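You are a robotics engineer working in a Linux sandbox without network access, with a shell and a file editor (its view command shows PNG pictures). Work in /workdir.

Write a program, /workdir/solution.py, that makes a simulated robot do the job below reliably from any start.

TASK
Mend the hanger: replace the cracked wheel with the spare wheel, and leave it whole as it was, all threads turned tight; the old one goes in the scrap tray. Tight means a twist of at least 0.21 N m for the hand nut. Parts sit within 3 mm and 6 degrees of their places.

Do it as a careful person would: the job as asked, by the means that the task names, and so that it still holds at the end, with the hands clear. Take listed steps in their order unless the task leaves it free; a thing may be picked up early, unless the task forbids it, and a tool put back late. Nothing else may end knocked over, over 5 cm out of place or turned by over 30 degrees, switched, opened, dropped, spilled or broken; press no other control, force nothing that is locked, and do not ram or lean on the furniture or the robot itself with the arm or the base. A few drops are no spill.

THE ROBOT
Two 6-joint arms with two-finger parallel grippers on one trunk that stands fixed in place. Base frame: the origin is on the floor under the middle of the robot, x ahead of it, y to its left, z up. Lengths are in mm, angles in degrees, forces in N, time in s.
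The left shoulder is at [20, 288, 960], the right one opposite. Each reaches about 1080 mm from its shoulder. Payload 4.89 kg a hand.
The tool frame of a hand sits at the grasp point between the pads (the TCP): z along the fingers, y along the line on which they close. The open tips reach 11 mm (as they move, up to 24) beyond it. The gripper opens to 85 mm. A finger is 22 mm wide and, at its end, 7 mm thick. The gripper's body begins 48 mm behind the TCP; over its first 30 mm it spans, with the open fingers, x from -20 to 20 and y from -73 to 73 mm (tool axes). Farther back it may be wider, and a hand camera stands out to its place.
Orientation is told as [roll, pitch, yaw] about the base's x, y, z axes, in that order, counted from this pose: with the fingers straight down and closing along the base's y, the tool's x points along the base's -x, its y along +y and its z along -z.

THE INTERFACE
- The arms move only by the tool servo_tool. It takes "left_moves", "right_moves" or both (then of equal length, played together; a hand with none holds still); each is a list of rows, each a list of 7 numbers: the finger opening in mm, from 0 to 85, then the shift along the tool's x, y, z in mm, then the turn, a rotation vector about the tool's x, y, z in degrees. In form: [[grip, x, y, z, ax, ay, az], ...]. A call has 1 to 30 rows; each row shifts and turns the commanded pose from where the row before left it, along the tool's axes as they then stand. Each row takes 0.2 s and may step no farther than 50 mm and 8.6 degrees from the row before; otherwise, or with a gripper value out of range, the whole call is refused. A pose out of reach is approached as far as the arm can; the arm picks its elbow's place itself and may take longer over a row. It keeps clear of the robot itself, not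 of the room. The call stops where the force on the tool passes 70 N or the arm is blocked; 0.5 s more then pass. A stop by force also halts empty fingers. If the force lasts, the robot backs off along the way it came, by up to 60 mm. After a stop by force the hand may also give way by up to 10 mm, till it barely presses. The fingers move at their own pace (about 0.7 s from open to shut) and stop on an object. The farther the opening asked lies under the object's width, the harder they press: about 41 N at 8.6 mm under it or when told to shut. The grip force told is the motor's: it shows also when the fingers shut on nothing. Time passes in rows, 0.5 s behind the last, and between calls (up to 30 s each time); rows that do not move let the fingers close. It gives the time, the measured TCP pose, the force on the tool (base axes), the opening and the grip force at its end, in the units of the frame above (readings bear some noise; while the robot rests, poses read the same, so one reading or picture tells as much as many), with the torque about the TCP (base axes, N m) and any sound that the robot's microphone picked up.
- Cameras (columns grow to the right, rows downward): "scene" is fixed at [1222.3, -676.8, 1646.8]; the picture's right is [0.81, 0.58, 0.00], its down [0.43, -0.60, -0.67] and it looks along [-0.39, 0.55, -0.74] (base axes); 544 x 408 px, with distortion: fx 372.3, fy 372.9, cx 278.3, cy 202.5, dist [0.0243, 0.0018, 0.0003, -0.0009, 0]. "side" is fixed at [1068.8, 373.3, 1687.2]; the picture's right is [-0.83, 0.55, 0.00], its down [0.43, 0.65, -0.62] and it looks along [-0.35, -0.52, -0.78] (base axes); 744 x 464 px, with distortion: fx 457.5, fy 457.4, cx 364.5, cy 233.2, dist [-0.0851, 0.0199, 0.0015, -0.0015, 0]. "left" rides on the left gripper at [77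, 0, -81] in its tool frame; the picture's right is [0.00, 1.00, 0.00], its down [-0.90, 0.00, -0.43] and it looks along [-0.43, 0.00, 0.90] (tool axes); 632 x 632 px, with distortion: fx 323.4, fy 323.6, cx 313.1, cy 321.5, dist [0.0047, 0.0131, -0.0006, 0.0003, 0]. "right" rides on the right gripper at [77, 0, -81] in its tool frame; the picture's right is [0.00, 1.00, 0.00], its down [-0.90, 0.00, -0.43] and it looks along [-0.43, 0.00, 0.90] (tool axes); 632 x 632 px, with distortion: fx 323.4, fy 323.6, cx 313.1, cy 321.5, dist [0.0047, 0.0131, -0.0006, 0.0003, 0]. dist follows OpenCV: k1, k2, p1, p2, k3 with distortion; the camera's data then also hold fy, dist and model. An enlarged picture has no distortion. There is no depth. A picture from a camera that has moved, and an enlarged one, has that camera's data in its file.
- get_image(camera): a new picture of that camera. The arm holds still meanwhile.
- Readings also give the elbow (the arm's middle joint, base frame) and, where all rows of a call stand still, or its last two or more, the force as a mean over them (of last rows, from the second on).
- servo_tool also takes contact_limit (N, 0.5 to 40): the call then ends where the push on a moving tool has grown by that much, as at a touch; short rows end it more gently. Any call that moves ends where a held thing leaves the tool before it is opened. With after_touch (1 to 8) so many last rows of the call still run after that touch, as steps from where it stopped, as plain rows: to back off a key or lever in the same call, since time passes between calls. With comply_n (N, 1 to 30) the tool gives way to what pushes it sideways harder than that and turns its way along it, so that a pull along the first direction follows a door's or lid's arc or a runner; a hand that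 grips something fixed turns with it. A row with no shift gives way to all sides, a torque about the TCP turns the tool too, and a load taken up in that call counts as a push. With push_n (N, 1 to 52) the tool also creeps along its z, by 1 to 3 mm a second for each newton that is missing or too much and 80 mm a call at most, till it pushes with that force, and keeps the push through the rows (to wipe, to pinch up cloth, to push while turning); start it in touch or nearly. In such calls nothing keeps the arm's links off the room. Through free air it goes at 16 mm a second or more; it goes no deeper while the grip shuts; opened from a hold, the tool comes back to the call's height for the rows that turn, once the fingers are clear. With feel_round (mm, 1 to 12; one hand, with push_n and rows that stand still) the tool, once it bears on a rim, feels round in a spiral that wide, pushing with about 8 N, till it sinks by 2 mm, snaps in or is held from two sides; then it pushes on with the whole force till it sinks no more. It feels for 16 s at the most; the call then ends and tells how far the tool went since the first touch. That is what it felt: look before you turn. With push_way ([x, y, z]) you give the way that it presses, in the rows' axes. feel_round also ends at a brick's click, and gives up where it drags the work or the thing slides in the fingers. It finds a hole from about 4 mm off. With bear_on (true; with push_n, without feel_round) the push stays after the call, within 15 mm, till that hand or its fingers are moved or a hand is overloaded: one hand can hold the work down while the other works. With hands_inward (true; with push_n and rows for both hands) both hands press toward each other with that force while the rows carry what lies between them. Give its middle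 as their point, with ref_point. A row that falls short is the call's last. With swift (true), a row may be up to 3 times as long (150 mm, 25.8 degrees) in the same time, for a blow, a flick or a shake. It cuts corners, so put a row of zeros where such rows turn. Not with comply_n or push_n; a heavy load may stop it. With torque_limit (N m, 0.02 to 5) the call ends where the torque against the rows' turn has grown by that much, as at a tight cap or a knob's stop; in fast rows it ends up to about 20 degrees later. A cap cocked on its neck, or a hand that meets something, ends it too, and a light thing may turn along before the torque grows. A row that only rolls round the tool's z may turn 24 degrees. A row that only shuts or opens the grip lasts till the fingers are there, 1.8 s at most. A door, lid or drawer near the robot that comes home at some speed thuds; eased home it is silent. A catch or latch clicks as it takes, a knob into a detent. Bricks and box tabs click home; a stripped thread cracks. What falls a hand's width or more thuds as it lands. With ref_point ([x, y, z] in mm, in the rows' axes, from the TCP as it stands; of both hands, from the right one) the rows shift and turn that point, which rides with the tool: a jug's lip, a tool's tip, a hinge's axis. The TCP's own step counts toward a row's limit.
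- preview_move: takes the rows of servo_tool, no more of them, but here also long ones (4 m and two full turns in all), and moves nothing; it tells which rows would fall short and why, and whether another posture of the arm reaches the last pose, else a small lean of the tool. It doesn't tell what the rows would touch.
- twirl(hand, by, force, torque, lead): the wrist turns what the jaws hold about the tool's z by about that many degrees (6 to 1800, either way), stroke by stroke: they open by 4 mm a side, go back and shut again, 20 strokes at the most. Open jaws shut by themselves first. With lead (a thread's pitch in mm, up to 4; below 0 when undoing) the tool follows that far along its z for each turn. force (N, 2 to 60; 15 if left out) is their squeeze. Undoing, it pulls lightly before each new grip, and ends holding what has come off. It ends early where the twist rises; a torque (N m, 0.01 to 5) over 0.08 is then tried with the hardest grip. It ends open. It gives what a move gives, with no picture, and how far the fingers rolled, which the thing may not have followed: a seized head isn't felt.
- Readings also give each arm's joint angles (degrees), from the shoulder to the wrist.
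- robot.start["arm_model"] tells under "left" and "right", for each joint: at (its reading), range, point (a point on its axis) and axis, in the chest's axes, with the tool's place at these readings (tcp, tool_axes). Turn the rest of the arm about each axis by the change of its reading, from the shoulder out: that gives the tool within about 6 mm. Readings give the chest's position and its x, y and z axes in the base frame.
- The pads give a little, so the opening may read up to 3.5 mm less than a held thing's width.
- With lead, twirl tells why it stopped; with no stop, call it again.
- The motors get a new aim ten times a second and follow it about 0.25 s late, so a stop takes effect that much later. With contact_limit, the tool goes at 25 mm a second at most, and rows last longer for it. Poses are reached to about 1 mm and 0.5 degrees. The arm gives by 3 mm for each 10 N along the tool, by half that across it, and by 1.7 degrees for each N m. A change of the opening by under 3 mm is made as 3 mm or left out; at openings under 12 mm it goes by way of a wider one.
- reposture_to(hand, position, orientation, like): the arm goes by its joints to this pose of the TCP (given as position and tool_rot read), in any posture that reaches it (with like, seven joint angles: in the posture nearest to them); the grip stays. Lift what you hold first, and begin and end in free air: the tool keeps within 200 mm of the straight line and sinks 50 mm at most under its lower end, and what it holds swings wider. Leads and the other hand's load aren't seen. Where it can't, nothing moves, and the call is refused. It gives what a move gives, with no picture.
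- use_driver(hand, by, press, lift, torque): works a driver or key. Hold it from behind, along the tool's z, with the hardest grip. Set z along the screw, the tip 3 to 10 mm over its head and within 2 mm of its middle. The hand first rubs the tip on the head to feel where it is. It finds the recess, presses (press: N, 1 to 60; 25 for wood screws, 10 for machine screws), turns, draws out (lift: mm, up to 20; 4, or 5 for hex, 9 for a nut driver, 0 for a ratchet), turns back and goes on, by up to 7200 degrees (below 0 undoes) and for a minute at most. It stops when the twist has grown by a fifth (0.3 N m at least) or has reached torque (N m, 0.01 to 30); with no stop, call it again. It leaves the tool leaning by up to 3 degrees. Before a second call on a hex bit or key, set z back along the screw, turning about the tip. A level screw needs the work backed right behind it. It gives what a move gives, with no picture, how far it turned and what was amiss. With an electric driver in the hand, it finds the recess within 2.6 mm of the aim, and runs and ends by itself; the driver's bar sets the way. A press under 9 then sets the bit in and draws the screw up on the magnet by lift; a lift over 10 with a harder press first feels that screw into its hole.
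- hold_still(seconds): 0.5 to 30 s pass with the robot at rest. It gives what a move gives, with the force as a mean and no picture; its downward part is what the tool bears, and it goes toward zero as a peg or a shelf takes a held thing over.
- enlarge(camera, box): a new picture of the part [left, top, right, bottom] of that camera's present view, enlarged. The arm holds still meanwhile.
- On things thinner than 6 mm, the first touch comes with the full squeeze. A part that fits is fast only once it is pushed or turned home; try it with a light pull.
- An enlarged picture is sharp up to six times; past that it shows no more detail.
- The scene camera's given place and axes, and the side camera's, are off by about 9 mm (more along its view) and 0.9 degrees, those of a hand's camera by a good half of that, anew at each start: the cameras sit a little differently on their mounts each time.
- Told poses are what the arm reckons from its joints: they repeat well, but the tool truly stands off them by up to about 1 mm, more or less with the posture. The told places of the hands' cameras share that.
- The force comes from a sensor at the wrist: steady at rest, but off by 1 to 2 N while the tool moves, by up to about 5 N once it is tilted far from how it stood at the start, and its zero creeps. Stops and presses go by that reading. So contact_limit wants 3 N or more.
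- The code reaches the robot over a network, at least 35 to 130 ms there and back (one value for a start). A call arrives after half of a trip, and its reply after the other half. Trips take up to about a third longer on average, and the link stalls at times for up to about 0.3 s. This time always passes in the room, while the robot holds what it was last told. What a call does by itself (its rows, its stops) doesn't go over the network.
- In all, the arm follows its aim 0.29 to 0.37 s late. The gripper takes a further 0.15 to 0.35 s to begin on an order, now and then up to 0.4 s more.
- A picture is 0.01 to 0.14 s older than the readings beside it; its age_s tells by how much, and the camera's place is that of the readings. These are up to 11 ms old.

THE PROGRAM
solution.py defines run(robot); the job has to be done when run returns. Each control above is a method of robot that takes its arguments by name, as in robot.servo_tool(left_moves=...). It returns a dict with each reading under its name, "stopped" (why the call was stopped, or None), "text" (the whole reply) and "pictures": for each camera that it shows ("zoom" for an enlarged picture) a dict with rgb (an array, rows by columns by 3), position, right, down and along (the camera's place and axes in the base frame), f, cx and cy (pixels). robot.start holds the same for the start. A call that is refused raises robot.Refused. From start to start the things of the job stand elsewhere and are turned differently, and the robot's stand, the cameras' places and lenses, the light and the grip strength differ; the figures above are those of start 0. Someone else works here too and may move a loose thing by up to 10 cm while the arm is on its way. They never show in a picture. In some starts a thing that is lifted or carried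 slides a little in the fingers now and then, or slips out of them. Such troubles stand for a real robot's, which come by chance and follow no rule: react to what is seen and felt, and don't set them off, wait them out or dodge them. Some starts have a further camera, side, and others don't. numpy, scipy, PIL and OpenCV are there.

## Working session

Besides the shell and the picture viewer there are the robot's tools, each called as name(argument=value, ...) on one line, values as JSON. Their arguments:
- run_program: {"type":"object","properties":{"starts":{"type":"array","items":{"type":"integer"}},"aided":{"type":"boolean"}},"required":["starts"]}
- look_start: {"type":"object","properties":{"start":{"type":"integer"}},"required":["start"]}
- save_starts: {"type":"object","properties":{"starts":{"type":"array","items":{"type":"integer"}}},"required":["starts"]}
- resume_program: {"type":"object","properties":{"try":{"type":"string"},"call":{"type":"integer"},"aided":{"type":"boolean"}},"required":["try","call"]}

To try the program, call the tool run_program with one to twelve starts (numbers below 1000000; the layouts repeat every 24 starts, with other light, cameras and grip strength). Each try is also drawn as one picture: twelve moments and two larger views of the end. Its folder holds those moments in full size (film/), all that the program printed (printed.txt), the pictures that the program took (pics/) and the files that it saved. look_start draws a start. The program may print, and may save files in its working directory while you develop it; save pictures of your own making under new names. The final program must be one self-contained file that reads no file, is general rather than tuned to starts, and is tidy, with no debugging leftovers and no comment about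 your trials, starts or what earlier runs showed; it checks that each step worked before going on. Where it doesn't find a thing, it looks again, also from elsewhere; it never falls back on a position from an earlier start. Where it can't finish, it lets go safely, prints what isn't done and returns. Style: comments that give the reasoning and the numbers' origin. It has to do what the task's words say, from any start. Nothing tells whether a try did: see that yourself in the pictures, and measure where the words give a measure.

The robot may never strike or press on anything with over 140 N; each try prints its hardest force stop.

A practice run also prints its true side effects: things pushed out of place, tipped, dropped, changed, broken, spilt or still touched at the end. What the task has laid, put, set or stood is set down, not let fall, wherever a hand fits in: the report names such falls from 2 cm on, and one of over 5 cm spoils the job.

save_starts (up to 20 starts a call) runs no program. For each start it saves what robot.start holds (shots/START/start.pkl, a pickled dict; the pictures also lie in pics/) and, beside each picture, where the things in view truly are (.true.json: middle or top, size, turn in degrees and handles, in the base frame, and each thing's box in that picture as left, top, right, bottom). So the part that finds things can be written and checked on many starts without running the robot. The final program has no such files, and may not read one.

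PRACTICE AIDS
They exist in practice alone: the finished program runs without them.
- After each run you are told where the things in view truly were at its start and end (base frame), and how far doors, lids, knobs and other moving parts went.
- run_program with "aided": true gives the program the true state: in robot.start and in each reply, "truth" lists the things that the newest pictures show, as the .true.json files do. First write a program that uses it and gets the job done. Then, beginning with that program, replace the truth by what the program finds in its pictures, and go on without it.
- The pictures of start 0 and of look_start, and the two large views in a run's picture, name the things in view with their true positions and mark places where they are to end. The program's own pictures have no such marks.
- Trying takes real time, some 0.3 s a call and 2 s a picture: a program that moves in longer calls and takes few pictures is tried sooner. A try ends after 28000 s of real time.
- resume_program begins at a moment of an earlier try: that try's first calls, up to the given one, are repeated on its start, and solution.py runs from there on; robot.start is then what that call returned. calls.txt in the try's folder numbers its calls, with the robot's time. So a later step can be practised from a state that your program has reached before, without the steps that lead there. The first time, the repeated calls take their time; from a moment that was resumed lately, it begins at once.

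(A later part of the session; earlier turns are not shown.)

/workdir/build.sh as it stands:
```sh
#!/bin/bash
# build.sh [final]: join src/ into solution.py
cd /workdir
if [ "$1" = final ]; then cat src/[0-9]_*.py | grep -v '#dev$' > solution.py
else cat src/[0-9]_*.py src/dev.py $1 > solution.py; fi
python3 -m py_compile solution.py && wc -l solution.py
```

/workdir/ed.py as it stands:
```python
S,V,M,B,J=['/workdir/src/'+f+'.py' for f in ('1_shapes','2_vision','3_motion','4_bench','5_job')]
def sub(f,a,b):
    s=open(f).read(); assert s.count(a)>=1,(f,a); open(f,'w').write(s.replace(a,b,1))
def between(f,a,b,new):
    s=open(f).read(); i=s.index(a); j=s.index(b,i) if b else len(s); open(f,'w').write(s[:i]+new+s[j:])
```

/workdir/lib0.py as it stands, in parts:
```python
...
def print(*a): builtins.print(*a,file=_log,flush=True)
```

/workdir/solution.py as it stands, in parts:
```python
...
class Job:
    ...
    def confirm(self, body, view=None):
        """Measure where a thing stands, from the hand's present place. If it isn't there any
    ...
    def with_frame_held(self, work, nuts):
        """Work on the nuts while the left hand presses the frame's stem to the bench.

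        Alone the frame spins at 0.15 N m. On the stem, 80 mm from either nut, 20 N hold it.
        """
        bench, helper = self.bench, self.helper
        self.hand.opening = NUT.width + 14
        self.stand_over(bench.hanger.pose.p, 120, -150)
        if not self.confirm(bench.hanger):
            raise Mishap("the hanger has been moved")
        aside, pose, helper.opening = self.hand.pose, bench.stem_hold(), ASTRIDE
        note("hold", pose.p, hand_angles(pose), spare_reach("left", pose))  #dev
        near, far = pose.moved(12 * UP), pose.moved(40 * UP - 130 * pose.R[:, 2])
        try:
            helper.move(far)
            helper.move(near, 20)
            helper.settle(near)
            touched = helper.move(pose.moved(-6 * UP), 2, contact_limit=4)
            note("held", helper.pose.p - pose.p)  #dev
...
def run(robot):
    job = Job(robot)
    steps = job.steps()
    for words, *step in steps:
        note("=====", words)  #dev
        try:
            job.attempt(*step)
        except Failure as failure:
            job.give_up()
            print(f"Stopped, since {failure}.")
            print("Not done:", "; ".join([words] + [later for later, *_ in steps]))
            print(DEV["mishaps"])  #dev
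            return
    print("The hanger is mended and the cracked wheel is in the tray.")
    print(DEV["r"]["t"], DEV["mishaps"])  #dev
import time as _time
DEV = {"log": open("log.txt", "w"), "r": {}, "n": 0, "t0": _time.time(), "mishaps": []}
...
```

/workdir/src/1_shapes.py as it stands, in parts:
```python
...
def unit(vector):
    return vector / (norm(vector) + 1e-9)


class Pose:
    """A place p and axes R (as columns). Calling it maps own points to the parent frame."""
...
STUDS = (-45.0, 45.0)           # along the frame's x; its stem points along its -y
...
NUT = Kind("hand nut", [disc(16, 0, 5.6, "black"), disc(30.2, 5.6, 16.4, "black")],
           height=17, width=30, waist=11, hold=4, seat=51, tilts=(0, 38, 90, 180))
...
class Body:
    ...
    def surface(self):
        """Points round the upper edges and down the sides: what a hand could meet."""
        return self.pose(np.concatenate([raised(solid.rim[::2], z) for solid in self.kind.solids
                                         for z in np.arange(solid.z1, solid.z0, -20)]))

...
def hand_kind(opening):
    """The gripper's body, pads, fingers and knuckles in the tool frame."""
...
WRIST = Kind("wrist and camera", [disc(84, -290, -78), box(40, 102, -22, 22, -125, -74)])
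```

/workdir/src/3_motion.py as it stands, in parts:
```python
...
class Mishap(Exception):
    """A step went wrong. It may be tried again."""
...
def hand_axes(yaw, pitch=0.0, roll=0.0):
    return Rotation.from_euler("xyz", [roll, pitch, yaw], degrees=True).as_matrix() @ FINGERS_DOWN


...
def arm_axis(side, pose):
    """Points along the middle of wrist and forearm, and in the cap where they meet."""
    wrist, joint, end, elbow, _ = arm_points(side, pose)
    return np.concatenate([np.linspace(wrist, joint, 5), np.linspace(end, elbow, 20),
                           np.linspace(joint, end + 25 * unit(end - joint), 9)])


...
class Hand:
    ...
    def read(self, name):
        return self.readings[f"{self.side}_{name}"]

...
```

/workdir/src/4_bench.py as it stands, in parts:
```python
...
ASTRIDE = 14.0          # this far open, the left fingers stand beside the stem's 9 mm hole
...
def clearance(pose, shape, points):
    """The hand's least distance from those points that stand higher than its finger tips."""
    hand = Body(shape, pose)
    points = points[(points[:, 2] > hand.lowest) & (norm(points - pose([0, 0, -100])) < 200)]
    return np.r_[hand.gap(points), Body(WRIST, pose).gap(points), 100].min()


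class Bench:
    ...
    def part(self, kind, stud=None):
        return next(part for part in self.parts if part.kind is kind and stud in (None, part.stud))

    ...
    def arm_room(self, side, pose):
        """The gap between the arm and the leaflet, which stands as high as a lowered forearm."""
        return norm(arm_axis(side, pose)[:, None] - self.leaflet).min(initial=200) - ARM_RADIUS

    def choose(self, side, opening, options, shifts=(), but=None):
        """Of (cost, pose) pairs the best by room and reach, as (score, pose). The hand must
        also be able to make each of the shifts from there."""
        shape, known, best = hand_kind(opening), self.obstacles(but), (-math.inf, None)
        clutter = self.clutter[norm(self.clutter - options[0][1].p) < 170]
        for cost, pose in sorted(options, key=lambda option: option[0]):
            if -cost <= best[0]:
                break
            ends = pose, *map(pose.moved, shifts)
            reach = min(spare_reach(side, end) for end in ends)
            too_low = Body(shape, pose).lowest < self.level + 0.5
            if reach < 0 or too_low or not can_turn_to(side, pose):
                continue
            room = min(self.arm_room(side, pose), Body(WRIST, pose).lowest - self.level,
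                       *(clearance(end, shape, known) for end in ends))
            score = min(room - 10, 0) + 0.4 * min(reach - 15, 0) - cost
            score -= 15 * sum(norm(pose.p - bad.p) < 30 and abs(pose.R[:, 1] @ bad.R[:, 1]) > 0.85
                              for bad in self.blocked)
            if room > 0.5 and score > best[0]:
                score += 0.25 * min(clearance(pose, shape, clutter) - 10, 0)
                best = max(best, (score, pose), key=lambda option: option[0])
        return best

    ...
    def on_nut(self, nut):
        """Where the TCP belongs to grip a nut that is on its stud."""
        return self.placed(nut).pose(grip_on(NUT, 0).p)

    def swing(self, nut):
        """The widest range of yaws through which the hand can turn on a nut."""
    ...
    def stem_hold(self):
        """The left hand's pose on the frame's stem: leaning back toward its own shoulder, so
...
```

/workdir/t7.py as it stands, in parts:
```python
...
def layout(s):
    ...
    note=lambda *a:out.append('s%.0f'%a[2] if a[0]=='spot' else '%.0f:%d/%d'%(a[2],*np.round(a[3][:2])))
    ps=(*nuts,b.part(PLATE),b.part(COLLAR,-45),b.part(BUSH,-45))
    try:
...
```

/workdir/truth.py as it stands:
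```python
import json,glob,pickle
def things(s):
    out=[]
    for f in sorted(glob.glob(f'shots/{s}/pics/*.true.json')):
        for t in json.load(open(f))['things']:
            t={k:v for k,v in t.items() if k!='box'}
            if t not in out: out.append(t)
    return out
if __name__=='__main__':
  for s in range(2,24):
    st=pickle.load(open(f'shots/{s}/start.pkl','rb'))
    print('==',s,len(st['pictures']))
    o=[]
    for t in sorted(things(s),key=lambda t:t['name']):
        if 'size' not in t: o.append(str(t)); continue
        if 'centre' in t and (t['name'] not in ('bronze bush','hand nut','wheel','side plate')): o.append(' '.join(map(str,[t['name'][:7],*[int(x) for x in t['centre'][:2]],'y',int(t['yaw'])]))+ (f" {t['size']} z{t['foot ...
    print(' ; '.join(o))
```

```bash
cd /workdir; cat > e4.py <<'EOF'
from ed import *
sub(M,"end + 25 * unit(end - joint)","end + 40 * unit(end - joint)")
sub(B,'''            room = min(self.arm_room(side, pose), Body(WRIST, pose).lowest - self.level,
                       *(clearance(end, shape, known) for end in ends))
            score = min(room - 10, 0) + 0.4 * min(reach - 15, 0) - cost
''','''            arm = min(self.arm_room(side, end) for end in ends)
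            room = min(arm, Body(WRIST, pose).lowest - self.level,
                       *(clearance(end, shape, known) for end in ends))
            score = min(room - 10, 0) + 0.4 * (min(reach - 15, 0) + min(arm - 20, 0)) - cost
''')
EOF
python3 e4.py; ./build.sh
python3 - <<'EOF'
s=open('/workdir/t7.py').read()
s=s.replace("    ps=(*nuts,","    out.append('N%.0f'%min(b.arm_room('right',Pose(b.on_nut(n),hand_axes(0))) for n in nuts))\n    pg=j.plan_grip\n    def pg2(*a):\n        r=pg(*a)\n        if r is None: raise Mishap('NOGRIP')\n        if b.arm_room('right',r[0])<15: out.append('(a%.0f)'%b.arm_room('right',r[0]))\n    j.plan_grip=pg2\n    ps=(*nuts,",1)
open('/workdir/t7.py','w').write(s)
EOF
(timeout 550 python3 t7.py $(seq 0 11) > /tmp/a.txt 2>&1 & timeout 550 python3 t7.py $(seq 12 23) > /tmp/b.txt 2>&1; wait); cat /tmp/a.txt /tmp/b.txt
```

```text
1812 solution.py
0 N38 s25 s9 s9 -1:-91/0 s12 -1:-51/0 s12 -0:-51/0 | -11:-51/-16 -5:29/-8 -0:-50/0 -2:-90/0 -1:-90/0 -0:-80/0 -1:-100/0 4s
1 N20 s25 s20 s23 -1:-99/0 s17 -3:-39/-8 s9 -2:-19/-8 | -13:-129/32 -5:-32/-16 -2:-50/-8 -4:-10/-8 -1:-75/0 -0:-50/0 -0:-50/0 4s
2 N28 s26 s25 s25 -1:-92/0 s24 -0:-52/0 s23 -0:-52/0 | -4:-42/0 -3:-47/0 -0:-50/0 -1:-50/0 -1:-45/0 -0:-50/0 -0:-50/0 2s
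3 N97 s26 s26 s23 -1:-95/0 s24 -0:-55/0 s18 -0:-55/0 | -10:-55/24 -3:-54/0 -0:-50/0 -1:-50/0 -1:-75/0 -0:-50/0 -0:-50/0 2s
4 N73 s25 s22 s16 -3:-81/0 s20 -0:-51/0 s18 -0:-51/0 | -9:-51/16 -3:-49/0 -0:-60/0 -1:-60/0 -4:-150/0 -0:-50/0 -1:-10/0 3s
5 N63 s26 s26 s24 -1:-77/0 s22 -0:-47/0 s21 -0:-47/0 | -4:-47/0 -3:-17/0 -0:-50/0 -1:-60/0 -1:-30/0 -0:-50/0 -1:-100/0 6s
6 N71 s26 s25 s25 -1:-89/0 s19 -2:-49/0 s14 -1:-49/0 | -4:-49/0 -6:-23/-16 -1:-100/0 -3:-50/0 -1:-45/0 -0:-50/0 -0:-50/0 3s
7 N72 s25 s22 s22 -1:-84/0 s25 -0:-54/0 s22 -1:-54/0 | -5:-54/-16 -3:-50/0 -1:-60/0 -1:-50/0 -1:-90/0 -2:-70/0 -1:-20/0 2s
8 N45 s21 s19 s21 -1:-72/0 s26 -0:-52/0 s20 -0:-52/0 | -5:-62/8 -3:-34/0 -0:-50/0 -1:-50/0 -1:-90/0 -0:-50/0 -0:-60/0 4s
9 N64 s26 s24 s24 -1:-80/0 s25 -0:-50/0 s24 -0:-50/0 | -5:-50/-8 -4:-39/-16 -0:-50/0 -1:-50/0 -1:-60/0 -0:-80/0 -1:-10/0 3s
10 N59 s26 s26 s23 -2:-108/0 s24 -0:-48/0 s24 -0:-48/0 | -5:-48/-16 -5:4/-16 -0:-50/0 -2:-80/0 -2:-15/0 -0:-50/0 -0:-40/0 2s
11 N67 s26 s16 s17 -2:-82/0 s14 -3:-42/-8 s7 -2:-32/-8 | -10:-52/-24 -5:-73/8 -2:-50/-8 -4:0/-8 -2:-105/0 -0:-50/0 -2:-50/-8 3s
12 N39 s23 s24 s14 -1:-74/0 s21 -0:-54/0 s17 -0:-54/0 | -6:-54/-8 -3:-25/0 -0:-50/0 -1:-50/0 -1:-90/0 -0:-50/0 -1:-60/0 4s
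13 N7 s26 s23 s25 -7:-85/-24 s24 -4:-45/-16 s22 -4:-55/-16 | -10:-75/-16 -5:-51/-16 -4:-50/-16 -5:-50/-16 -7:-45/-24 -0:-50/0 -2:-50/-8 3s
14 N42 s25 s25 s24 -1:-111/0 s23 -2:-51/0 s20 -0:-51/0 | -6:-51/-16 -3:-53/0 -0:-50/0 -3:-50/0 -1:-75/0 -0:-50/0 -0:-50/0 4s
15 N99 s24 s25 s26 -1:-86/0 s25 -0:-46/0 s24 -0:-46/0 | -5:-46/-16 -3:-54/0 -0:-50/0 -2:-80/0 -1:-90/0 -0:-50/0 -1:-80/0 2s
16 N28 s25 s23 s24 -2:-83/0 s23 -2:-43/-8 s19 -2:-43/-8 | -13:-113/32 -6:-46/-16 -2:-50/-8 -4:-20/-8 -2:-75/0 -0:-70/0 -2:-30/-8 3s
17 N42 s25 s25 s24 -1:-64/0 s24 -0:-54/0 s23 -0:-54/0 | -6:-54/16 -3:-54/0 -0:-60/0 -2:-20/0 -1:-15/0 -0:-50/0 -0:-30/0 2s
18 N55 s25 s20 s14 -2:-93/0 s20 -0:-53/0 s20 -2:-53/-8 | -4:-53/0 -3:-76/0 -2:-60/-8 -1:-70/0 -2:-135/0 -0:-50/0 -0:-30/0 8s
19 N94 s26 s26 s25 -1:-101/0 s24 -0:-51/0 s24 -0:-51/0 | -6:-61/16 -3:-50/0 -0:-50/0 -1:-60/0 -1:-60/0 -0:-50/0 -0:-50/0 2s
20 N94 s25 s26 s24 -2:-97/0 s26 -0:-47/0 s25 -0:-47/0 | -6:-47/16 -3:-47/0 -0:-50/0 -1:-50/0 -2:-90/0 -0:-50/0 -1:-40/0 2s
21 N46 s27 s26 s22 -2:-125/0 s23 -0:-45/0 s21 -0:-45/0 | -4:-45/0 -3:-54/0 -1:-90/0 -1:-40/0 -2:-90/0 -0:-50/0 -0:-50/0 3s
22 N19 s26 s23 s24 -1:-93/0 s21 -3:-33/-8 s21 -3:-13/-8 | -7:-133/16 -4:-50/-16 -3:-50/-8 -4:-30/-8 -1:-45/0 -0:-50/0 -0:-50/0 3s
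23 N34 s25 s16 s20 -2:-71/0 s15 -0:-51/0 s8 -1:-51/0 | -4:-51/0 -6:33/-16 -1:-120/0 -2:-50/0 -2:-120/0 -0:-50/0 -0:-50/0 2s
```

```bash
cd /workdir; ./build.sh
```

```text
1812 solution.py
```

run_program(starts=[79,80,81,82,84,85])

```text
start 79: the program ran to its end; ended at 93 s after 87 calls; force stops 0; side effects: none; picture: runs/018_start79/film.png
truly, at the start (base frame, mm): hanger frame middle [813.0, -259.0, 892.0], turned -84.0 degrees; spare wheel middle [824.0, -117.0, 869.0], turned 70.0 degrees; bronze bush middle [842.0, -211.0, 881.0], turned -84.0 degrees; black collar middle [842.0, -211.0, 899.0], turned -84.0 degrees; wheel middle [851.0, -301.0, 877.0], turned -84.0 degrees; bronze bush middle [851.0, -301.0, 881.0], turned -84.0 degrees; black collar middle [851.0, -301.0, 899.0], turned -84.0 degrees; side plate middle [846.0, -256.0, 907.0], turned -84.0 degrees; hand nut middle [842.0, -211.0, 920.0], turned -84.0 degrees; hand nut middle [851.0, -301.0, 920.0], turned -84.0 degrees; cracked wheel middle [842.0, -211.0, 877.0], turned -84.0 degrees; scrap tray top [842.0, 39.0, 864.0], turned -85.0 degrees
truly, at the end (base frame, mm): hanger frame middle [813.0, -259.0, 892.0], turned -84.0 degrees; spare wheel middle [824.0, -117.0, 869.0], turned 70.0 degrees; bronze bush middle [842.0, -211.0, 881.0], turned -84.0 degrees; black collar middle [842.0, -211.0, 899.0], turned -84.0 degrees; wheel middle [851.0, -301.0, 877.0], turned -84.0 degrees; bronze bush middle [851.0, -301.0, 881.0], turned -84.0 degrees; black collar middle [851.0, -301.0, 899.0], turned -84.0 degrees; side plate middle [846.0, -256.0, 907.0], turned -84.0 degrees; hand nut middle [842.0, -211.0, 920.0], turned -84.0 degrees; hand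 nut middle [851.0, -301.0, 920.0], turned -84.0 degrees; cracked wheel middle [842.0, -211.0, 877.0], turned -84.0 degrees; scrap tray top [842.0, 39.0, 864.0], turned -85.0 degrees; left started screw middle [995.0, -320.0, 917.0], slid to 0.0 (shut 0.0, open 22.0); kitchen scale tare button middle [979.0, -155.0, 879.0], slid to -0.0 (shut 0.0, open 2.0); kitchen scale middle [1065.0, -100.0, 869.0], turned -90.0 degrees; left workbench drawer middle [979.0, -187.0, 720.0], slid to 0.0 (shut 0.0, open 515.0)
truly, parts that move: left started screw slides from 0 (shut) to 22 (open) mm: 0 at the start, 0 to 0 on the way, 0 at the end; kitchen scale tare button slides from 0 (shut) to 2 (open) mm: -0 at the start, -0 to -0 on the way, -0 at the end; middle started screw slides from 0 (shut) to 22 (open) mm: 0 at the start, 0 to 0 on the way, 0 at the end; right started screw slides from 0 (shut) to 22 (open) mm: 0 at the start, 0 to 0 on the way, 0 at the end; left workbench drawer slides from 0 (shut) to 515 (open) mm: 0 at the start, 0 to 0 on the way, 0 at the end
Stopped, since the hanger has been moved.
Not done: loosen the nuts; take off the hand nut; take off the hand nut; take off the side plate; take off the collar; take off the bush; put the cracked wheel in the tray; fit the spare wheel; fit the bush; fit the collar; fit the side plate; set a nut on its stud; run the nut down; set a nut on its stud; run the nut down; tighten the nuts; check the work
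[(44.6, 'the hanger has been moved'), (49.7, 'the hanger has been moved'), (54.8, 'the hanger has been moved'), (59.9, 'the hanger has been moved'), (65.0, 'the hanger has been moved'), (69.9, 'the hanger has been moved'), (74.8, 'the hanger has been moved'), (79.8, 'the hanger has been moved'), (84.9, 'the hanger has been moved'), (90.0, 'the hanger has been moved')]

start 80: the program ran to its end; ended at 102 s after 87 calls; force stops 0; side effects: none; picture: runs/018_start80/film.png
truly, at the start (base frame, mm): hanger frame middle [709.0, -108.0, 892.0], turned -72.0 degrees; spare wheel middle [783.0, 47.0, 869.0], turned -74.0 degrees; bronze bush middle [727.0, -54.0, 881.0], turned -72.0 degrees; wheel middle [755.0, -140.0, 877.0], turned -72.0 degrees; bronze bush middle [755.0, -140.0, 881.0], turned -72.0 degrees; black collar middle [755.0, -140.0, 899.0], turned -72.0 degrees; side plate middle [741.0, -97.0, 907.0], turned -72.0 degrees; hand nut middle [727.0, -54.0, 920.0], turned -72.0 degrees; hand nut middle [755.0, -140.0, 920.0], turned -72.0 degrees; cracked wheel middle [727.0, -54.0, 877.0], turned -72.0 degrees; scrap tray top [711.0, 191.0, 864.0], turned -125.0 degrees; door hanger leaflet middle [726.0, -440.0, 993.0], turned -91.0 degrees; scrap tray middle [711.0, 191.0, 874.0], turned -125.0 degrees; middle started screw middle [895.0, -240.0, 917.0], slid to 0.0 (shut 0.0, open 22.0); left started screw middle [895.0, -170.0, 917.0], slid to 0.0 (shut 0.0, open 22.0); driver chuck middle [937.0, -438.0, 1050.0], turned to 0.0 degrees (shut 0.0, open 360.0)
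truly, at the end (base frame, mm): hanger frame middle [709.0, -108.0, 892.0], turned -72.0 degrees; spare wheel middle [783.0, 47.0, 869.0], turned -74.0 degrees; bronze bush middle [727.0, -54.0, 881.0], turned -72.0 degrees; wheel middle [755.0, -140.0, 877.0], turned -72.0 degrees; bronze bush middle [755.0, -140.0, 881.0], turned -72.0 degrees; side plate middle [741.0, -97.0, 907.0], turned -72.0 degrees; hand nut middle [727.0, -54.0, 920.0], turned -72.0 degrees; hand nut middle [755.0, -140.0, 920.0], turned -72.0 degrees; cracked wheel middle [727.0, -54.0, 877.0], turned -72.0 degrees; scrap tray top [711.0, 191.0, 864.0], turned -125.0 degrees; left started screw middle [895.0, -170.0, 917.0], slid to 0.0 (shut 0.0, open 22.0); kitchen scale tare button middle [879.0, -5.0, 879.0], slid to -0.0 (shut 0.0, open 2.0); middle started screw middle [895.0, -240.0, 917.0], slid to 0.0 (shut 0.0, open 22.0); kitchen scale middle [965.0, 50.0, 869.0], turned -90.0 degrees; scrap tray middle [711.0, 191.0, 874.0], turned -125.0 degrees; steel parts dish middle [1050.0, -180.0, 882.0], turned -90.0 degrees
truly, parts that move: middle started screw slides from 0 (shut) to 22 (open) mm: 0 at the start, 0 to 0 on the way, 0 at the end; left started screw slides from 0 (shut) to 22 (open) mm: 0 at the start, 0 to 0 on the way, 0 at the end; driver chuck turns from 0 (shut) to 360 (open) degrees: 0 at the start, 0 to 0 on the way, 0 at the end; kitchen scale tare button slides from 0 (shut) to 2 (open) mm: -0 at the start, -0 to -0 on the way, -0 at the end; right started screw slides from 0 (shut) to 22 (open) mm: 0 at the start, 0 to 0 on the way, 0 at the end
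Stopped, since the hanger has been moved.
Not done: loosen the nuts; take off the hand nut; take off the hand nut; take off the side plate; take off the collar; take off the bush; put the cracked wheel in the tray; fit the spare wheel; fit the bush; fit the collar; fit the side plate; set a nut on its stud; run the nut down; set a nut on its stud; run the nut down; tighten the nuts; check the work
[(47.4, 'the hanger has been moved'), (53.1, 'the hanger has been moved'), (59.0, 'the hanger has been moved'), (64.5, 'the hanger has been moved'), (70.3, 'the hanger has been moved'), (76.2, 'the hanger has been moved'), (81.7, 'the hanger has been moved'), (87.3, 'the hanger has been moved'), (92.9, 'the hanger has been moved'), (98.5, 'the hanger has been moved')]

start 81: the program ran to its end; ended at 94 s after 87 calls; force stops 0; side effects: none; picture: runs/018_start81/film.png
truly, at the start (base frame, mm): hanger frame middle [678.0, -59.0, 892.0], turned -80.0 degrees; spare wheel middle [792.0, -222.0, 869.0], turned -139.0 degrees; bronze bush middle [703.0, -9.0, 881.0], turned -80.0 degrees; black collar middle [703.0, -9.0, 899.0], turned -80.0 degrees; wheel middle [719.0, -98.0, 877.0], turned -80.0 degrees; bronze bush middle [719.0, -98.0, 881.0], turned -80.0 degrees; black collar middle [719.0, -98.0, 899.0], turned -80.0 degrees; side plate middle [711.0, -53.0, 907.0], turned -80.0 degrees; hand nut middle [703.0, -9.0, 920.0], turned -80.0 degrees; hand nut middle [719.0, -98.0, 920.0], turned -80.0 degrees; cracked wheel middle [703.0, -9.0, 877.0], turned -80.0 degrees; scrap tray top [718.0, 166.0, 864.0], turned 118.0 degrees; scrap tray middle [718.0, 166.0, 874.0], turned 118.0 degrees; door hanger leaflet middle [721.0,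 -525.0, 993.0], turned -91.0 degrees; middle started screw middle [895.0, -240.0, 917.0], slid to 0.0 (shut 0.0, open 22.0); left started screw middle [895.0, -170.0, 917.0], slid to 0.0 (shut 0.0, open 22.0)
truly, at the end (base frame, mm): hanger frame middle [678.0, -59.0, 892.0], turned -80.0 degrees; spare wheel middle [792.0, -222.0, 869.0], turned -139.0 degrees; bronze bush middle [703.0, -9.0, 881.0], turned -80.0 degrees; wheel middle [719.0, -98.0, 877.0], turned -80.0 degrees; bronze bush middle [719.0, -98.0, 881.0], turned -80.0 degrees; side plate middle [711.0, -53.0, 907.0], turned -80.0 degrees; hand nut middle [703.0, -9.0, 920.0], turned -80.0 degrees; hand nut middle [719.0, -98.0, 920.0], turned -80.0 degrees; cracked wheel middle [703.0, -9.0, 877.0], turned -80.0 degrees; scrap tray top [718.0, 166.0, 864.0], turned 118.0 degrees; kitchen scale tare button middle [879.0, -5.0, 879.0], slid to -0.0 (shut 0.0, open 2.0); left started screw middle [895.0, -170.0, 917.0], slid to 0.0 (shut 0.0, open 22.0); middle started screw middle [895.0, -240.0, 917.0], slid to 0.0 (shut 0.0, open 22.0); scrap tray middle [718.0, 166.0, 874.0], turned 118.0 degrees; kitchen scale middle [965.0, 50.0, 869.0], turned -90.0 degrees; left workbench drawer middle [879.0, -37.0, 720.0], slid to 0.0 (shut 0.0, open 515.0)
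truly, parts that move: middle started screw slides from 0 (shut) to 22 (open) mm: 0 at the start, 0 to 0 on the way, 0 at the end; left started screw slides from 0 (shut) to 22 (open) mm: 0 at the start, 0 to 0 on the way, 0 at the end; right started screw slides from 0 (shut) to 22 (open) mm: 0 at the start, 0 to 0 on the way, 0 at the end; driver chuck turns from 0 (shut) to 360 (open) degrees: 0 at the start, 0 to 0 on the way, 0 at the end; kitchen scale tare button slides from 0 (shut) to 2 (open) mm: -0 at the start, -0 to -0 on the way, -0 at the end; left workbench drawer slides from 0 (shut) to 515 (open) mm: 0 at the start, 0 to 0 on the way, 0 at the end
Stopped, since the hanger has been moved.
Not done: loosen the nuts; take off the hand nut; take off the hand nut; take off the side plate; take off the collar; take off the bush; put the cracked wheel in the tray; fit the spare wheel; fit the bush; fit the collar; fit the side plate; set a nut on its stud; run the nut down; set a nut on its stud; run the nut down; tighten the nuts; check the work
[(44.7, 'the hanger has been moved'), (50.0, 'the hanger has been moved'), (55.2, 'the hanger has been moved'), (60.4, 'the hanger has been moved'), (65.7, 'the hanger has been moved'), (70.7, 'the hanger has been moved'), (75.7, 'the hanger has been moved'), (80.7, 'the hanger has been moved'), (85.7, 'the hanger has been moved'), (90.9, 'the hanger has been moved')]

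start 82: the program ran to its end; ended at 95 s after 87 calls; force stops 0; side effects: none; picture: runs/018_start82/film.png
truly, at the start (base frame, mm): hanger frame middle [806.0, -155.0, 892.0], turned -108.0 degrees; spare wheel middle [897.0, 7.0, 869.0], turned -166.0 degrees; bronze bush middle [852.0, -123.0, 881.0], turned -108.0 degrees; black collar middle [852.0, -123.0, 899.0], turned -108.0 degrees; wheel middle [824.0, -208.0, 877.0], turned -108.0 degrees; bronze bush middle [824.0, -208.0, 881.0], turned -108.0 degrees; black collar middle [824.0, -208.0, 899.0], turned -108.0 degrees; side plate middle [838.0, -165.0, 907.0], turned -108.0 degrees; hand nut middle [852.0, -123.0, 920.0], turned -108.0 degrees; hand nut middle [824.0, -208.0, 920.0], turned -108.0 degrees; cracked wheel middle [852.0, -123.0, 877.0], turned -108.0 degrees; scrap tray top [781.0, 141.0, 864.0], turned -67.0 degrees; scrap tray middle [781.0, 141.0, 874.0], turned -67.0 degrees; door hanger leaflet middle [825.0, -560.0, 993.0], turned -92.0 degrees
truly, at the end (base frame, mm): hanger frame middle [806.0, -155.0, 892.0], turned -108.0 degrees; spare wheel middle [897.0, 7.0, 869.0], turned -166.0 degrees; bronze bush middle [852.0, -123.0, 881.0], turned -108.0 degrees; black collar middle [852.0, -123.0, 899.0], turned -108.0 degrees; wheel middle [824.0, -208.0, 877.0], turned -108.0 degrees; bronze bush middle [824.0, -208.0, 881.0], turned -108.0 degrees; black collar middle [824.0, -208.0, 899.0], turned -108.0 degrees; side plate middle [838.0, -165.0, 907.0], turned -108.0 degrees; hand nut middle [852.0, -123.0, 920.0], turned -108.0 degrees; hand nut middle [824.0, -208.0, 920.0], turned -108.0 degrees; cracked wheel middle [852.0, -123.0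, 877.0], turned -108.0 degrees; scrap tray top [781.0, 141.0, 864.0], turned -67.0 degrees; left started screw middle [995.0, -220.0, 917.0], slid to 0.0 (shut 0.0, open 22.0); kitchen scale tare button middle [979.0, -55.0, 879.0], slid to -0.0 (shut 0.0, open 2.0); kitchen scale middle [1065.0, 0.0, 869.0], turned -90.0 degrees; left workbench drawer middle [979.0, -87.0, 720.0], slid to 0.0 (shut 0.0, open 515.0)
truly, parts that move: left started screw slides from 0 (shut) to 22 (open) mm: 0 at the start, 0 to 0 on the way, 0 at the end; middle started screw slides from 0 (shut) to 22 (open) mm: 0 at the start, 0 to 0 on the way, 0 at the end; kitchen scale tare button slides from 0 (shut) to 2 (open) mm: -0 at the start, -0 to -0 on the way, -0 at the end; right started screw slides from 0 (shut) to 22 (open) mm: 0 at the start, 0 to 0 on the way, 0 at the end; left workbench drawer slides from 0 (shut) to 515 (open) mm: 0 at the start, 0 to 0 on the way, 0 at the end
Stopped, since the hanger has been moved.
Not done: loosen the nuts; take off the hand nut; take off the hand nut; take off the side plate; take off the collar; take off the bush; put the cracked wheel in the tray; fit the spare wheel; fit the bush; fit the collar; fit the side plate; set a nut on its stud; run the nut down; set a nut on its stud; run the nut down; tighten the nuts; check the work
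[(45.0, 'the hanger has been moved'), (50.2, 'the hanger has been moved'), (55.3, 'the hanger has been moved'), (60.7, 'the hanger has been moved'), (66.0, 'the hanger has been moved'), (71.1, 'the hanger has been moved'), (76.4, 'the hanger has been moved'), (81.7, 'the hanger has been moved'), (87.0, 'the hanger has been moved'), (92.2, 'the hanger has been moved')]

start 84: the program ran to its end; ended at 97 s after 87 calls; force stops 0; side effects: none; picture: runs/018_start84/film.png
truly, at the start (base frame, mm): hanger frame middle [780.0, -212.0, 892.0], turned -74.0 degrees; spare wheel middle [753.0, -61.0, 869.0], turned 155.0 degrees; bronze bush middle [800.0, -160.0, 881.0], turned -74.0 degrees; black collar middle [800.0, -160.0, 899.0], turned -74.0 degrees; wheel middle [825.0, -246.0, 877.0], turned -74.0 degrees; bronze bush middle [825.0, -246.0, 881.0], turned -74.0 degrees; black collar middle [825.0, -246.0, 899.0], turned -74.0 degrees; side plate middle [812.0, -203.0, 907.0], turned -74.0 degrees; hand nut middle [800.0, -160.0, 920.0], turned -74.0 degrees; hand nut middle [825.0, -246.0, 920.0], turned -74.0 degrees; cracked wheel middle [800.0, -160.0, 877.0], turned -74.0 degrees; scrap tray top [798.0, 71.0, 864.0], turned -107.0 degrees; scrap tray middle [798.0, 71.0, 874.0], turned -107.0 degrees; door hanger leaflet middle [776.0, -526.0, 993.0], turned -88.0 degrees
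truly, at the end (base frame, mm): hanger frame middle [780.0, -212.0, 892.0], turned -74.0 degrees; spare wheel middle [753.0, -61.0, 869.0], turned 155.0 degrees; bronze bush middle [800.0, -160.0, 881.0], turned -74.0 degrees; wheel middle [825.0, -246.0, 877.0], turned -74.0 degrees; bronze bush middle [825.0, -246.0, 881.0], turned -74.0 degrees; side plate middle [812.0, -203.0, 907.0], turned -74.0 degrees; hand nut middle [800.0, -160.0, 920.0], turned -74.0 degrees; hand nut middle [825.0, -246.0, 920.0], turned -74.0 degrees; cracked wheel middle [800.0, -160.0, 877.0], turned -74.0 degrees; scrap tray top [798.0, 71.0, 864.0], turned -107.0 degrees; left started screw middle [945.0, -270.0, 917.0], slid to 0.0 (shut 0.0, open 22.0); kitchen scale tare button middle [929.0, -105.0, 879.0], slid to -0.0 (shut 0.0, open 2.0); middle started screw middle [945.0, -340.0, 917.0], slid to 0.0 (shut 0.0, open 22.0); right started screw middle [945.0, -410.0, 917.0], slid to 0.0 (shut 0.0, open 22.0); kitchen scale middle [1015.0, -50.0, 869.0], turned -90.0 degrees; left workbench drawer middle [929.0, -137.0, 720.0], slid to 0.0 (shut 0.0, open 515.0)
truly, parts that move: left started screw slides from 0 (shut) to 22 (open) mm: 0 at the start, 0 to 0 on the way, 0 at the end; middle started screw slides from 0 (shut) to 22 (open) mm: 0 at the start, 0 to 0 on the way, 0 at the end; kitchen scale tare button slides from 0 (shut) to 2 (open) mm: -0 at the start, -0 to -0 on the way, -0 at the end; right started screw slides from 0 (shut) to 22 (open) mm: 0 at the start, 0 to 0 on the way, 0 at the end; left workbench drawer slides from 0 (shut) to 515 (open) mm: 0 at the start, 0 to 0 on the way, 0 at the end
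Stopped, since the hanger has been moved.
Not done: loosen the nuts; take off the hand nut; take off the hand nut; take off the side plate; take off the collar; take off the bush; put the cracked wheel in the tray; fit the spare wheel; fit the bush; fit the collar; fit the side plate; set a nut on its stud; run the nut down; set a nut on its stud; run the nut down; tighten the nuts; check the work
[(47.2, 'the hanger has been moved'), (52.6, 'the hanger has been moved'), (58.0, 'the hanger has been moved'), (63.2, 'the hanger has been moved'), (68.4, 'the hanger has been moved'), (73.8, 'the hanger has been moved'), (79.2, 'the hanger has been moved'), (84.4, 'the hanger has been moved'), (89.6, 'the hanger has been moved'), (95.0, 'the hanger has been moved')]

start 85: the program ran to its end; ended at 95 s after 87 calls; force stops 0; side effects: none; picture: runs/018_start85/film.png
truly, at the start (base frame, mm): hanger frame middle [784.0, -75.0, 892.0], turned -85.0 degrees; spare wheel middle [755.0, 57.0, 869.0], turned 19.0 degrees; bronze bush middle [814.0, -27.0, 881.0], turned -85.0 degrees; wheel middle [822.0, -117.0, 877.0], turned -85.0 degrees; bronze bush middle [822.0, -117.0, 881.0], turned -85.0 degrees; black collar middle [822.0, -117.0, 899.0], turned -85.0 degrees; side plate middle [818.0, -72.0, 907.0], turned -85.0 degrees; hand nut middle [814.0, -27.0, 920.0], turned -85.0 degrees; hand nut middle [822.0, -117.0, 920.0], turned -85.0 degrees; cracked wheel middle [814.0, -27.0, 877.0], turned -85.0 degrees; scrap tray top [734.0, 234.0, 864.0], turned -84.0 degrees; scrap tray middle [734.0, 234.0, 874.0], turned -84.0 degrees; door hanger leaflet middle [764.0, -437.0, 993.0], turned -86.0 degrees; right started screw middle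 [945.0, -260.0, 917.0], slid to 0.0 (shut 0.0, open 22.0); middle started screw middle [945.0, -190.0, 917.0], slid to 0.0 (shut 0.0, open 22.0); screw box middle [957.0, 278.0, 903.0], turned -86.0 degrees
truly, at the end (base frame, mm): hanger frame middle [784.0, -75.0, 892.0], turned -85.0 degrees; spare wheel middle [755.0, 57.0, 869.0], turned 19.0 degrees; bronze bush middle [814.0, -27.0, 881.0], turned -85.0 degrees; wheel middle [822.0, -117.0, 877.0], turned -85.0 degrees; bronze bush middle [822.0, -117.0, 881.0], turned -85.0 degrees; black collar middle [822.0, -117.0, 899.0], turned -85.0 degrees; side plate middle [818.0, -72.0, 907.0], turned -85.0 degrees; hand nut middle [814.0, -27.0, 920.0], turned -85.0 degrees; hand nut middle [822.0, -117.0, 920.0], turned -85.0 degrees; cracked wheel middle [814.0, -27.0, 877.0], turned -85.0 degrees; scrap tray top [734.0, 234.0, 864.0], turned -84.0 degrees; left started screw middle [945.0, -120.0, 917.0], slid to 0.0 (shut 0.0, open 22.0); middle started screw middle [945.0, -190.0, 917.0], slid to 0.0 (shut 0.0, open 22.0); kitchen scale tare button middle [929.0, 45.0, 879.0], slid to -0.0 (shut 0.0, open 2.0); right started screw middle [945.0, -260.0, 917.0], slid to 0.0 (shut 0.0, open 22.0); kitchen scale middle [1015.0, 100.0, 869.0], turned -90.0 degrees
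truly, parts that move: right started screw slides from 0 (shut) to 22 (open) mm: 0 at the start, 0 to 0 on the way, 0 at the end; middle started screw slides from 0 (shut) to 22 (open) mm: 0 at the start, 0 to 0 on the way, 0 at the end; driver chuck turns from 0 (shut) to 360 (open) degrees: 0 at the start, 0 to 0 on the way, 0 at the end; left started screw slides from 0 (shut) to 22 (open) mm: 0 at the start, 0 to 0 on the way, 0 at the end; kitchen scale tare button slides from 0 (shut) to 2 (open) mm: -0 at the start, -0 to -0 on the way, -0 at the end
Stopped, since the hanger has been moved.
Not done: loosen the nuts; take off the hand nut; take off the hand nut; take off the side plate; take off the collar; take off the bush; put the cracked wheel in the tray; fit the spare wheel; fit the bush; fit the collar; fit the side plate; set a nut on its stud; run the nut down; set a nut on its stud; run the nut down; tighten the nuts; check the work
[(44.9, 'the hanger has been moved'), (50.1, 'the hanger has been moved'), (55.4, 'the hanger has been moved'), (60.6, 'the hanger has been moved'), (65.9, 'the hanger has been moved'), (71.2, 'the hanger has been moved'), (76.5, 'the hanger has been moved'), (81.5, 'the hanger has been moved'), (86.8, 'the hanger has been moved'), (92.1, 'the hanger has been moved')]
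```

```bash
cd /workdir; for r in runs/018_*; do echo $r; cat $r/printed.txt | cut -c1-400; grep -h -e ' tight ' -e 'nut top' -e ' text ' -e '  off ' $r/log.txt | cut -c1-250; done
```

```text
runs/018_start79
Stopped, since the hanger has been moved.
Not done: loosen the nuts; take off the hand nut; take off the hand nut; take off the side plate; take off the collar; take off the bush; put the cracked wheel in the tray; fit the spare wheel; fit the bush; fit the collar; fit the side plate; set a nut on its stud; run the nut down; set a nut on its stud; run the nut down; tighten the nuts; check the work
[(44.6, 'the hanger has been moved'), (49.7, 'the hanger has been moved'), (54.8, 'the hanger has been moved'), (59.9, 'the hanger has been moved'), (65.0, 'the hanger has been moved'), (69.9, 'the hanger has been moved'), (74.8, 'the hanger has been moved'), (79.8, 'the hanger has been moved'), (84.9, 'the hanger has been moved'), (90.0, 'the hanger has been moved')]
runs/018_start80
Stopped, since the hanger has been moved.
Not done: loosen the nuts; take off the hand nut; take off the hand nut; take off the side plate; take off the collar; take off the bush; put the cracked wheel in the tray; fit the spare wheel; fit the bush; fit the collar; fit the side plate; set a nut on its stud; run the nut down; set a nut on its stud; run the nut down; tighten the nuts; check the work
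[(47.4, 'the hanger has been moved'), (53.1, 'the hanger has been moved'), (59.0, 'the hanger has been moved'), (64.5, 'the hanger has been moved'), (70.3, 'the hanger has been moved'), (76.2, 'the hanger has been moved'), (81.7, 'the hanger has been moved'), (87.3, 'the hanger has been moved'), (92.9, 'the hanger has been moved'), (98.5, 'the hanger has been moved')]
runs/018_start81
Stopped, since the hanger has been moved.
Not done: loosen the nuts; take off the hand nut; take off the hand nut; take off the side plate; take off the collar; take off the bush; put the cracked wheel in the tray; fit the spare wheel; fit the bush; fit the collar; fit the side plate; set a nut on its stud; run the nut down; set a nut on its stud; run the nut down; tighten the nuts; check the work
[(44.7, 'the hanger has been moved'), (50.0, 'the hanger has been moved'), (55.2, 'the hanger has been moved'), (60.4, 'the hanger has been moved'), (65.7, 'the hanger has been moved'), (70.7, 'the hanger has been moved'), (75.7, 'the hanger has been moved'), (80.7, 'the hanger has been moved'), (85.7, 'the hanger has been moved'), (90.9, 'the hanger has been moved')]
runs/018_start82
Stopped, since the hanger has been moved.
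Not done: loosen the nuts; take off the hand nut; take off the hand nut; take off the side plate; take off the collar; take off the bush; put the cracked wheel in the tray; fit the spare wheel; fit the bush; fit the collar; fit the side plate; set a nut on its stud; run the nut down; set a nut on its stud; run the nut down; tighten the nuts; check the work
[(45.0, 'the hanger has been moved'), (50.2, 'the hanger has been moved'), (55.3, 'the hanger has been moved'), (60.7, 'the hanger has been moved'), (66.0, 'the hanger has been moved'), (71.1, 'the hanger has been moved'), (76.4, 'the hanger has been moved'), (81.7, 'the hanger has been moved'), (87.0, 'the hanger has been moved'), (92.2, 'the hanger has been moved')]
runs/018_start84
Stopped, since the hanger has been moved.
Not done: loosen the nuts; take off the hand nut; take off the hand nut; take off the side plate; take off the collar; take off the bush; put the cracked wheel in the tray; fit the spare wheel; fit the bush; fit the collar; fit the side plate; set a nut on its stud; run the nut down; set a nut on its stud; run the nut down; tighten the nuts; check the work
[(47.2, 'the hanger has been moved'), (52.6, 'the hanger has been moved'), (58.0, 'the hanger has been moved'), (63.2, 'the hanger has been moved'), (68.4, 'the hanger has been moved'), (73.8, 'the hanger has been moved'), (79.2, 'the hanger has been moved'), (84.4, 'the hanger has been moved'), (89.6, 'the hanger has been moved'), (95.0, 'the hanger has been moved')]
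runs/018_start85
Stopped, since the hanger has been moved.
Not done: loosen the nuts; take off the hand nut; take off the hand nut; take off the side plate; take off the collar; take off the bush; put the cracked wheel in the tray; fit the spare wheel; fit the bush; fit the collar; fit the side plate; set a nut on its stud; run the nut down; set a nut on its stud; run the nut down; tighten the nuts; check the work
[(44.9, 'the hanger has been moved'), (50.1, 'the hanger has been moved'), (55.4, 'the hanger has been moved'), (60.6, 'the hanger has been moved'), (65.9, 'the hanger has been moved'), (71.2, 'the hanger has been moved'), (76.5, 'the hanger has been moved'), (81.5, 'the hanger has been moved'), (86.8, 'the hanger has been moved'), (92.1, 'the hanger has been moved')]
```

```bash
cd /workdir; cat > e5.py <<'EOF'
from ed import *
sub(J,'''        if not self.confirm(bench.hanger):
            raise Mishap("the hanger has been moved")
''','''        self.confirm(bench.hanger)
''')
sub(J,'''            print(DEV["mishaps"])  #dev
''','')
sub(J,'''    print(DEV["r"]["t"], DEV["mishaps"])  #dev
''','')
EOF
python3 e5.py; ./build.sh; grep -n 'confirm(\|plan_grip(\|choose(\|hand_at(\|spare_reach(' solution.py | grep -v '#dev' | cut -c1-150; python3 -m pyflakes solution.py 2>&1 | head
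```

```text
1809 solution.py
643:def spare_reach(side, pose):
675:    return next((one for one in nearer if spare_reach("right", one) > 4), pose)
919:    def choose(self, side, opening, options, shifts=(), but=None):
928:            reach = min(spare_reach(side, end) for end in ends)
943:    def hand_at(self, part, places, grip, opening, shifts=None):
950:        return self.choose("right", opening, options, shifts or [lift], part)
960:        free = [can_turn_to("right", pose) and spare_reach("right", pose.moved(16 * UP)) > 0 and
981:        pose = self.choose("left", ASTRIDE, options, [15 * UP])[1]
1002:            ease = min(self.arm_room("right", hand), spare_reach("right", hand) - 20, 10)
1033:            ease = self.hand_at(part, turned(spot, kind), grip_on(kind, 0), kind.width + 14)[0]
1103:        pose = self.bench.choose("right", self.hand.opening, options, but=self.held)[1]
1222:    def confirm(self, body, view=None):
1331:    def plan_grip(self, part, goals):
1342:                    score, pose = bench.hand_at(part, places, grip_on(kind, pitch), opening)
1345:                        score += bench.hand_at(part, goals, grip, kind.width + 6)[0]
1363:                    pose = bench.hand_at(part, places, grip_on(kind, pitch), opening,
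1376:        self.confirm(part)
1393:            plan = self.plan_grip(part, goals)
1400:            self.confirm(part if part.stud is None else bench.hanger)
1498:            pose = bench.hand_at(part, goals, self.grip, opening)[1]
1507:                self.confirm(support, view)
1559:            self.confirm(bench.hanger, view)
1560:            self.confirm(part, view)
1671:        self.confirm(bench.hanger)
1703:            self.confirm(body)
python3.13: No module named pyflakes
```

```bash
cd /workdir; cat > t19.py <<'EOF'
exec(open('t7.py').read().split("if __name__")[0])
note=lambda *a:None
for s in range(24):
    b=layout(s); p=b.stem_hold()
    b.helper=np.concatenate([Body(kind,p).surface() for kind in (hand_kind(ASTRIDE),WRIST)])
    print(s,[tuple(map(int,b.swing(b.part(NUT,x)))) for x in STUDS],end='; ')
EOF
python3 t19.py
```

```text
0 [(-151, -7), (-155, 37)]; 1 [(-147, -15), (-155, 37)]; 2 [(-151, -11), (-159, 37)]; 3 [(-147, -11), (-155, 37)]; 4 [(-151, 1), (-159, 37)]; 5 [(-151, -11), (-159, 37)]; 6 [(-159, -7), (-167, 37)]; 7 [(-159, -3), (-167, 37)]; 8 [(-147, -7), (-155, 37)]; 9 [(-143, 1), (-151, 37)]; 10 [(-155, -27), (-159, 37)]; 11 [(-151, 1), (-155, 37)]; 12 [(-155, -7), (-163, 25)]; 13 [(-147, -3), (-155, 37)]; 14 [(-159, -31), (-167, 37)]; 15 [(-159, -7), (-167, 37)]; 16 [(-147, 1), (-155, 37)]; 17 [(-155, -3), (-159, 37)]; 18 [(-147, -11), (-155, 37)]; 19 [(-151, -19), (-155, 37)]; 20 [(-155, -15), (-163, 37)]; 21 [(-159, -43), (-163, 37)]; 22 [(-147, -11), (-155, 37)]; 23 [(-155, -3), (-159, 33)]; 
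```

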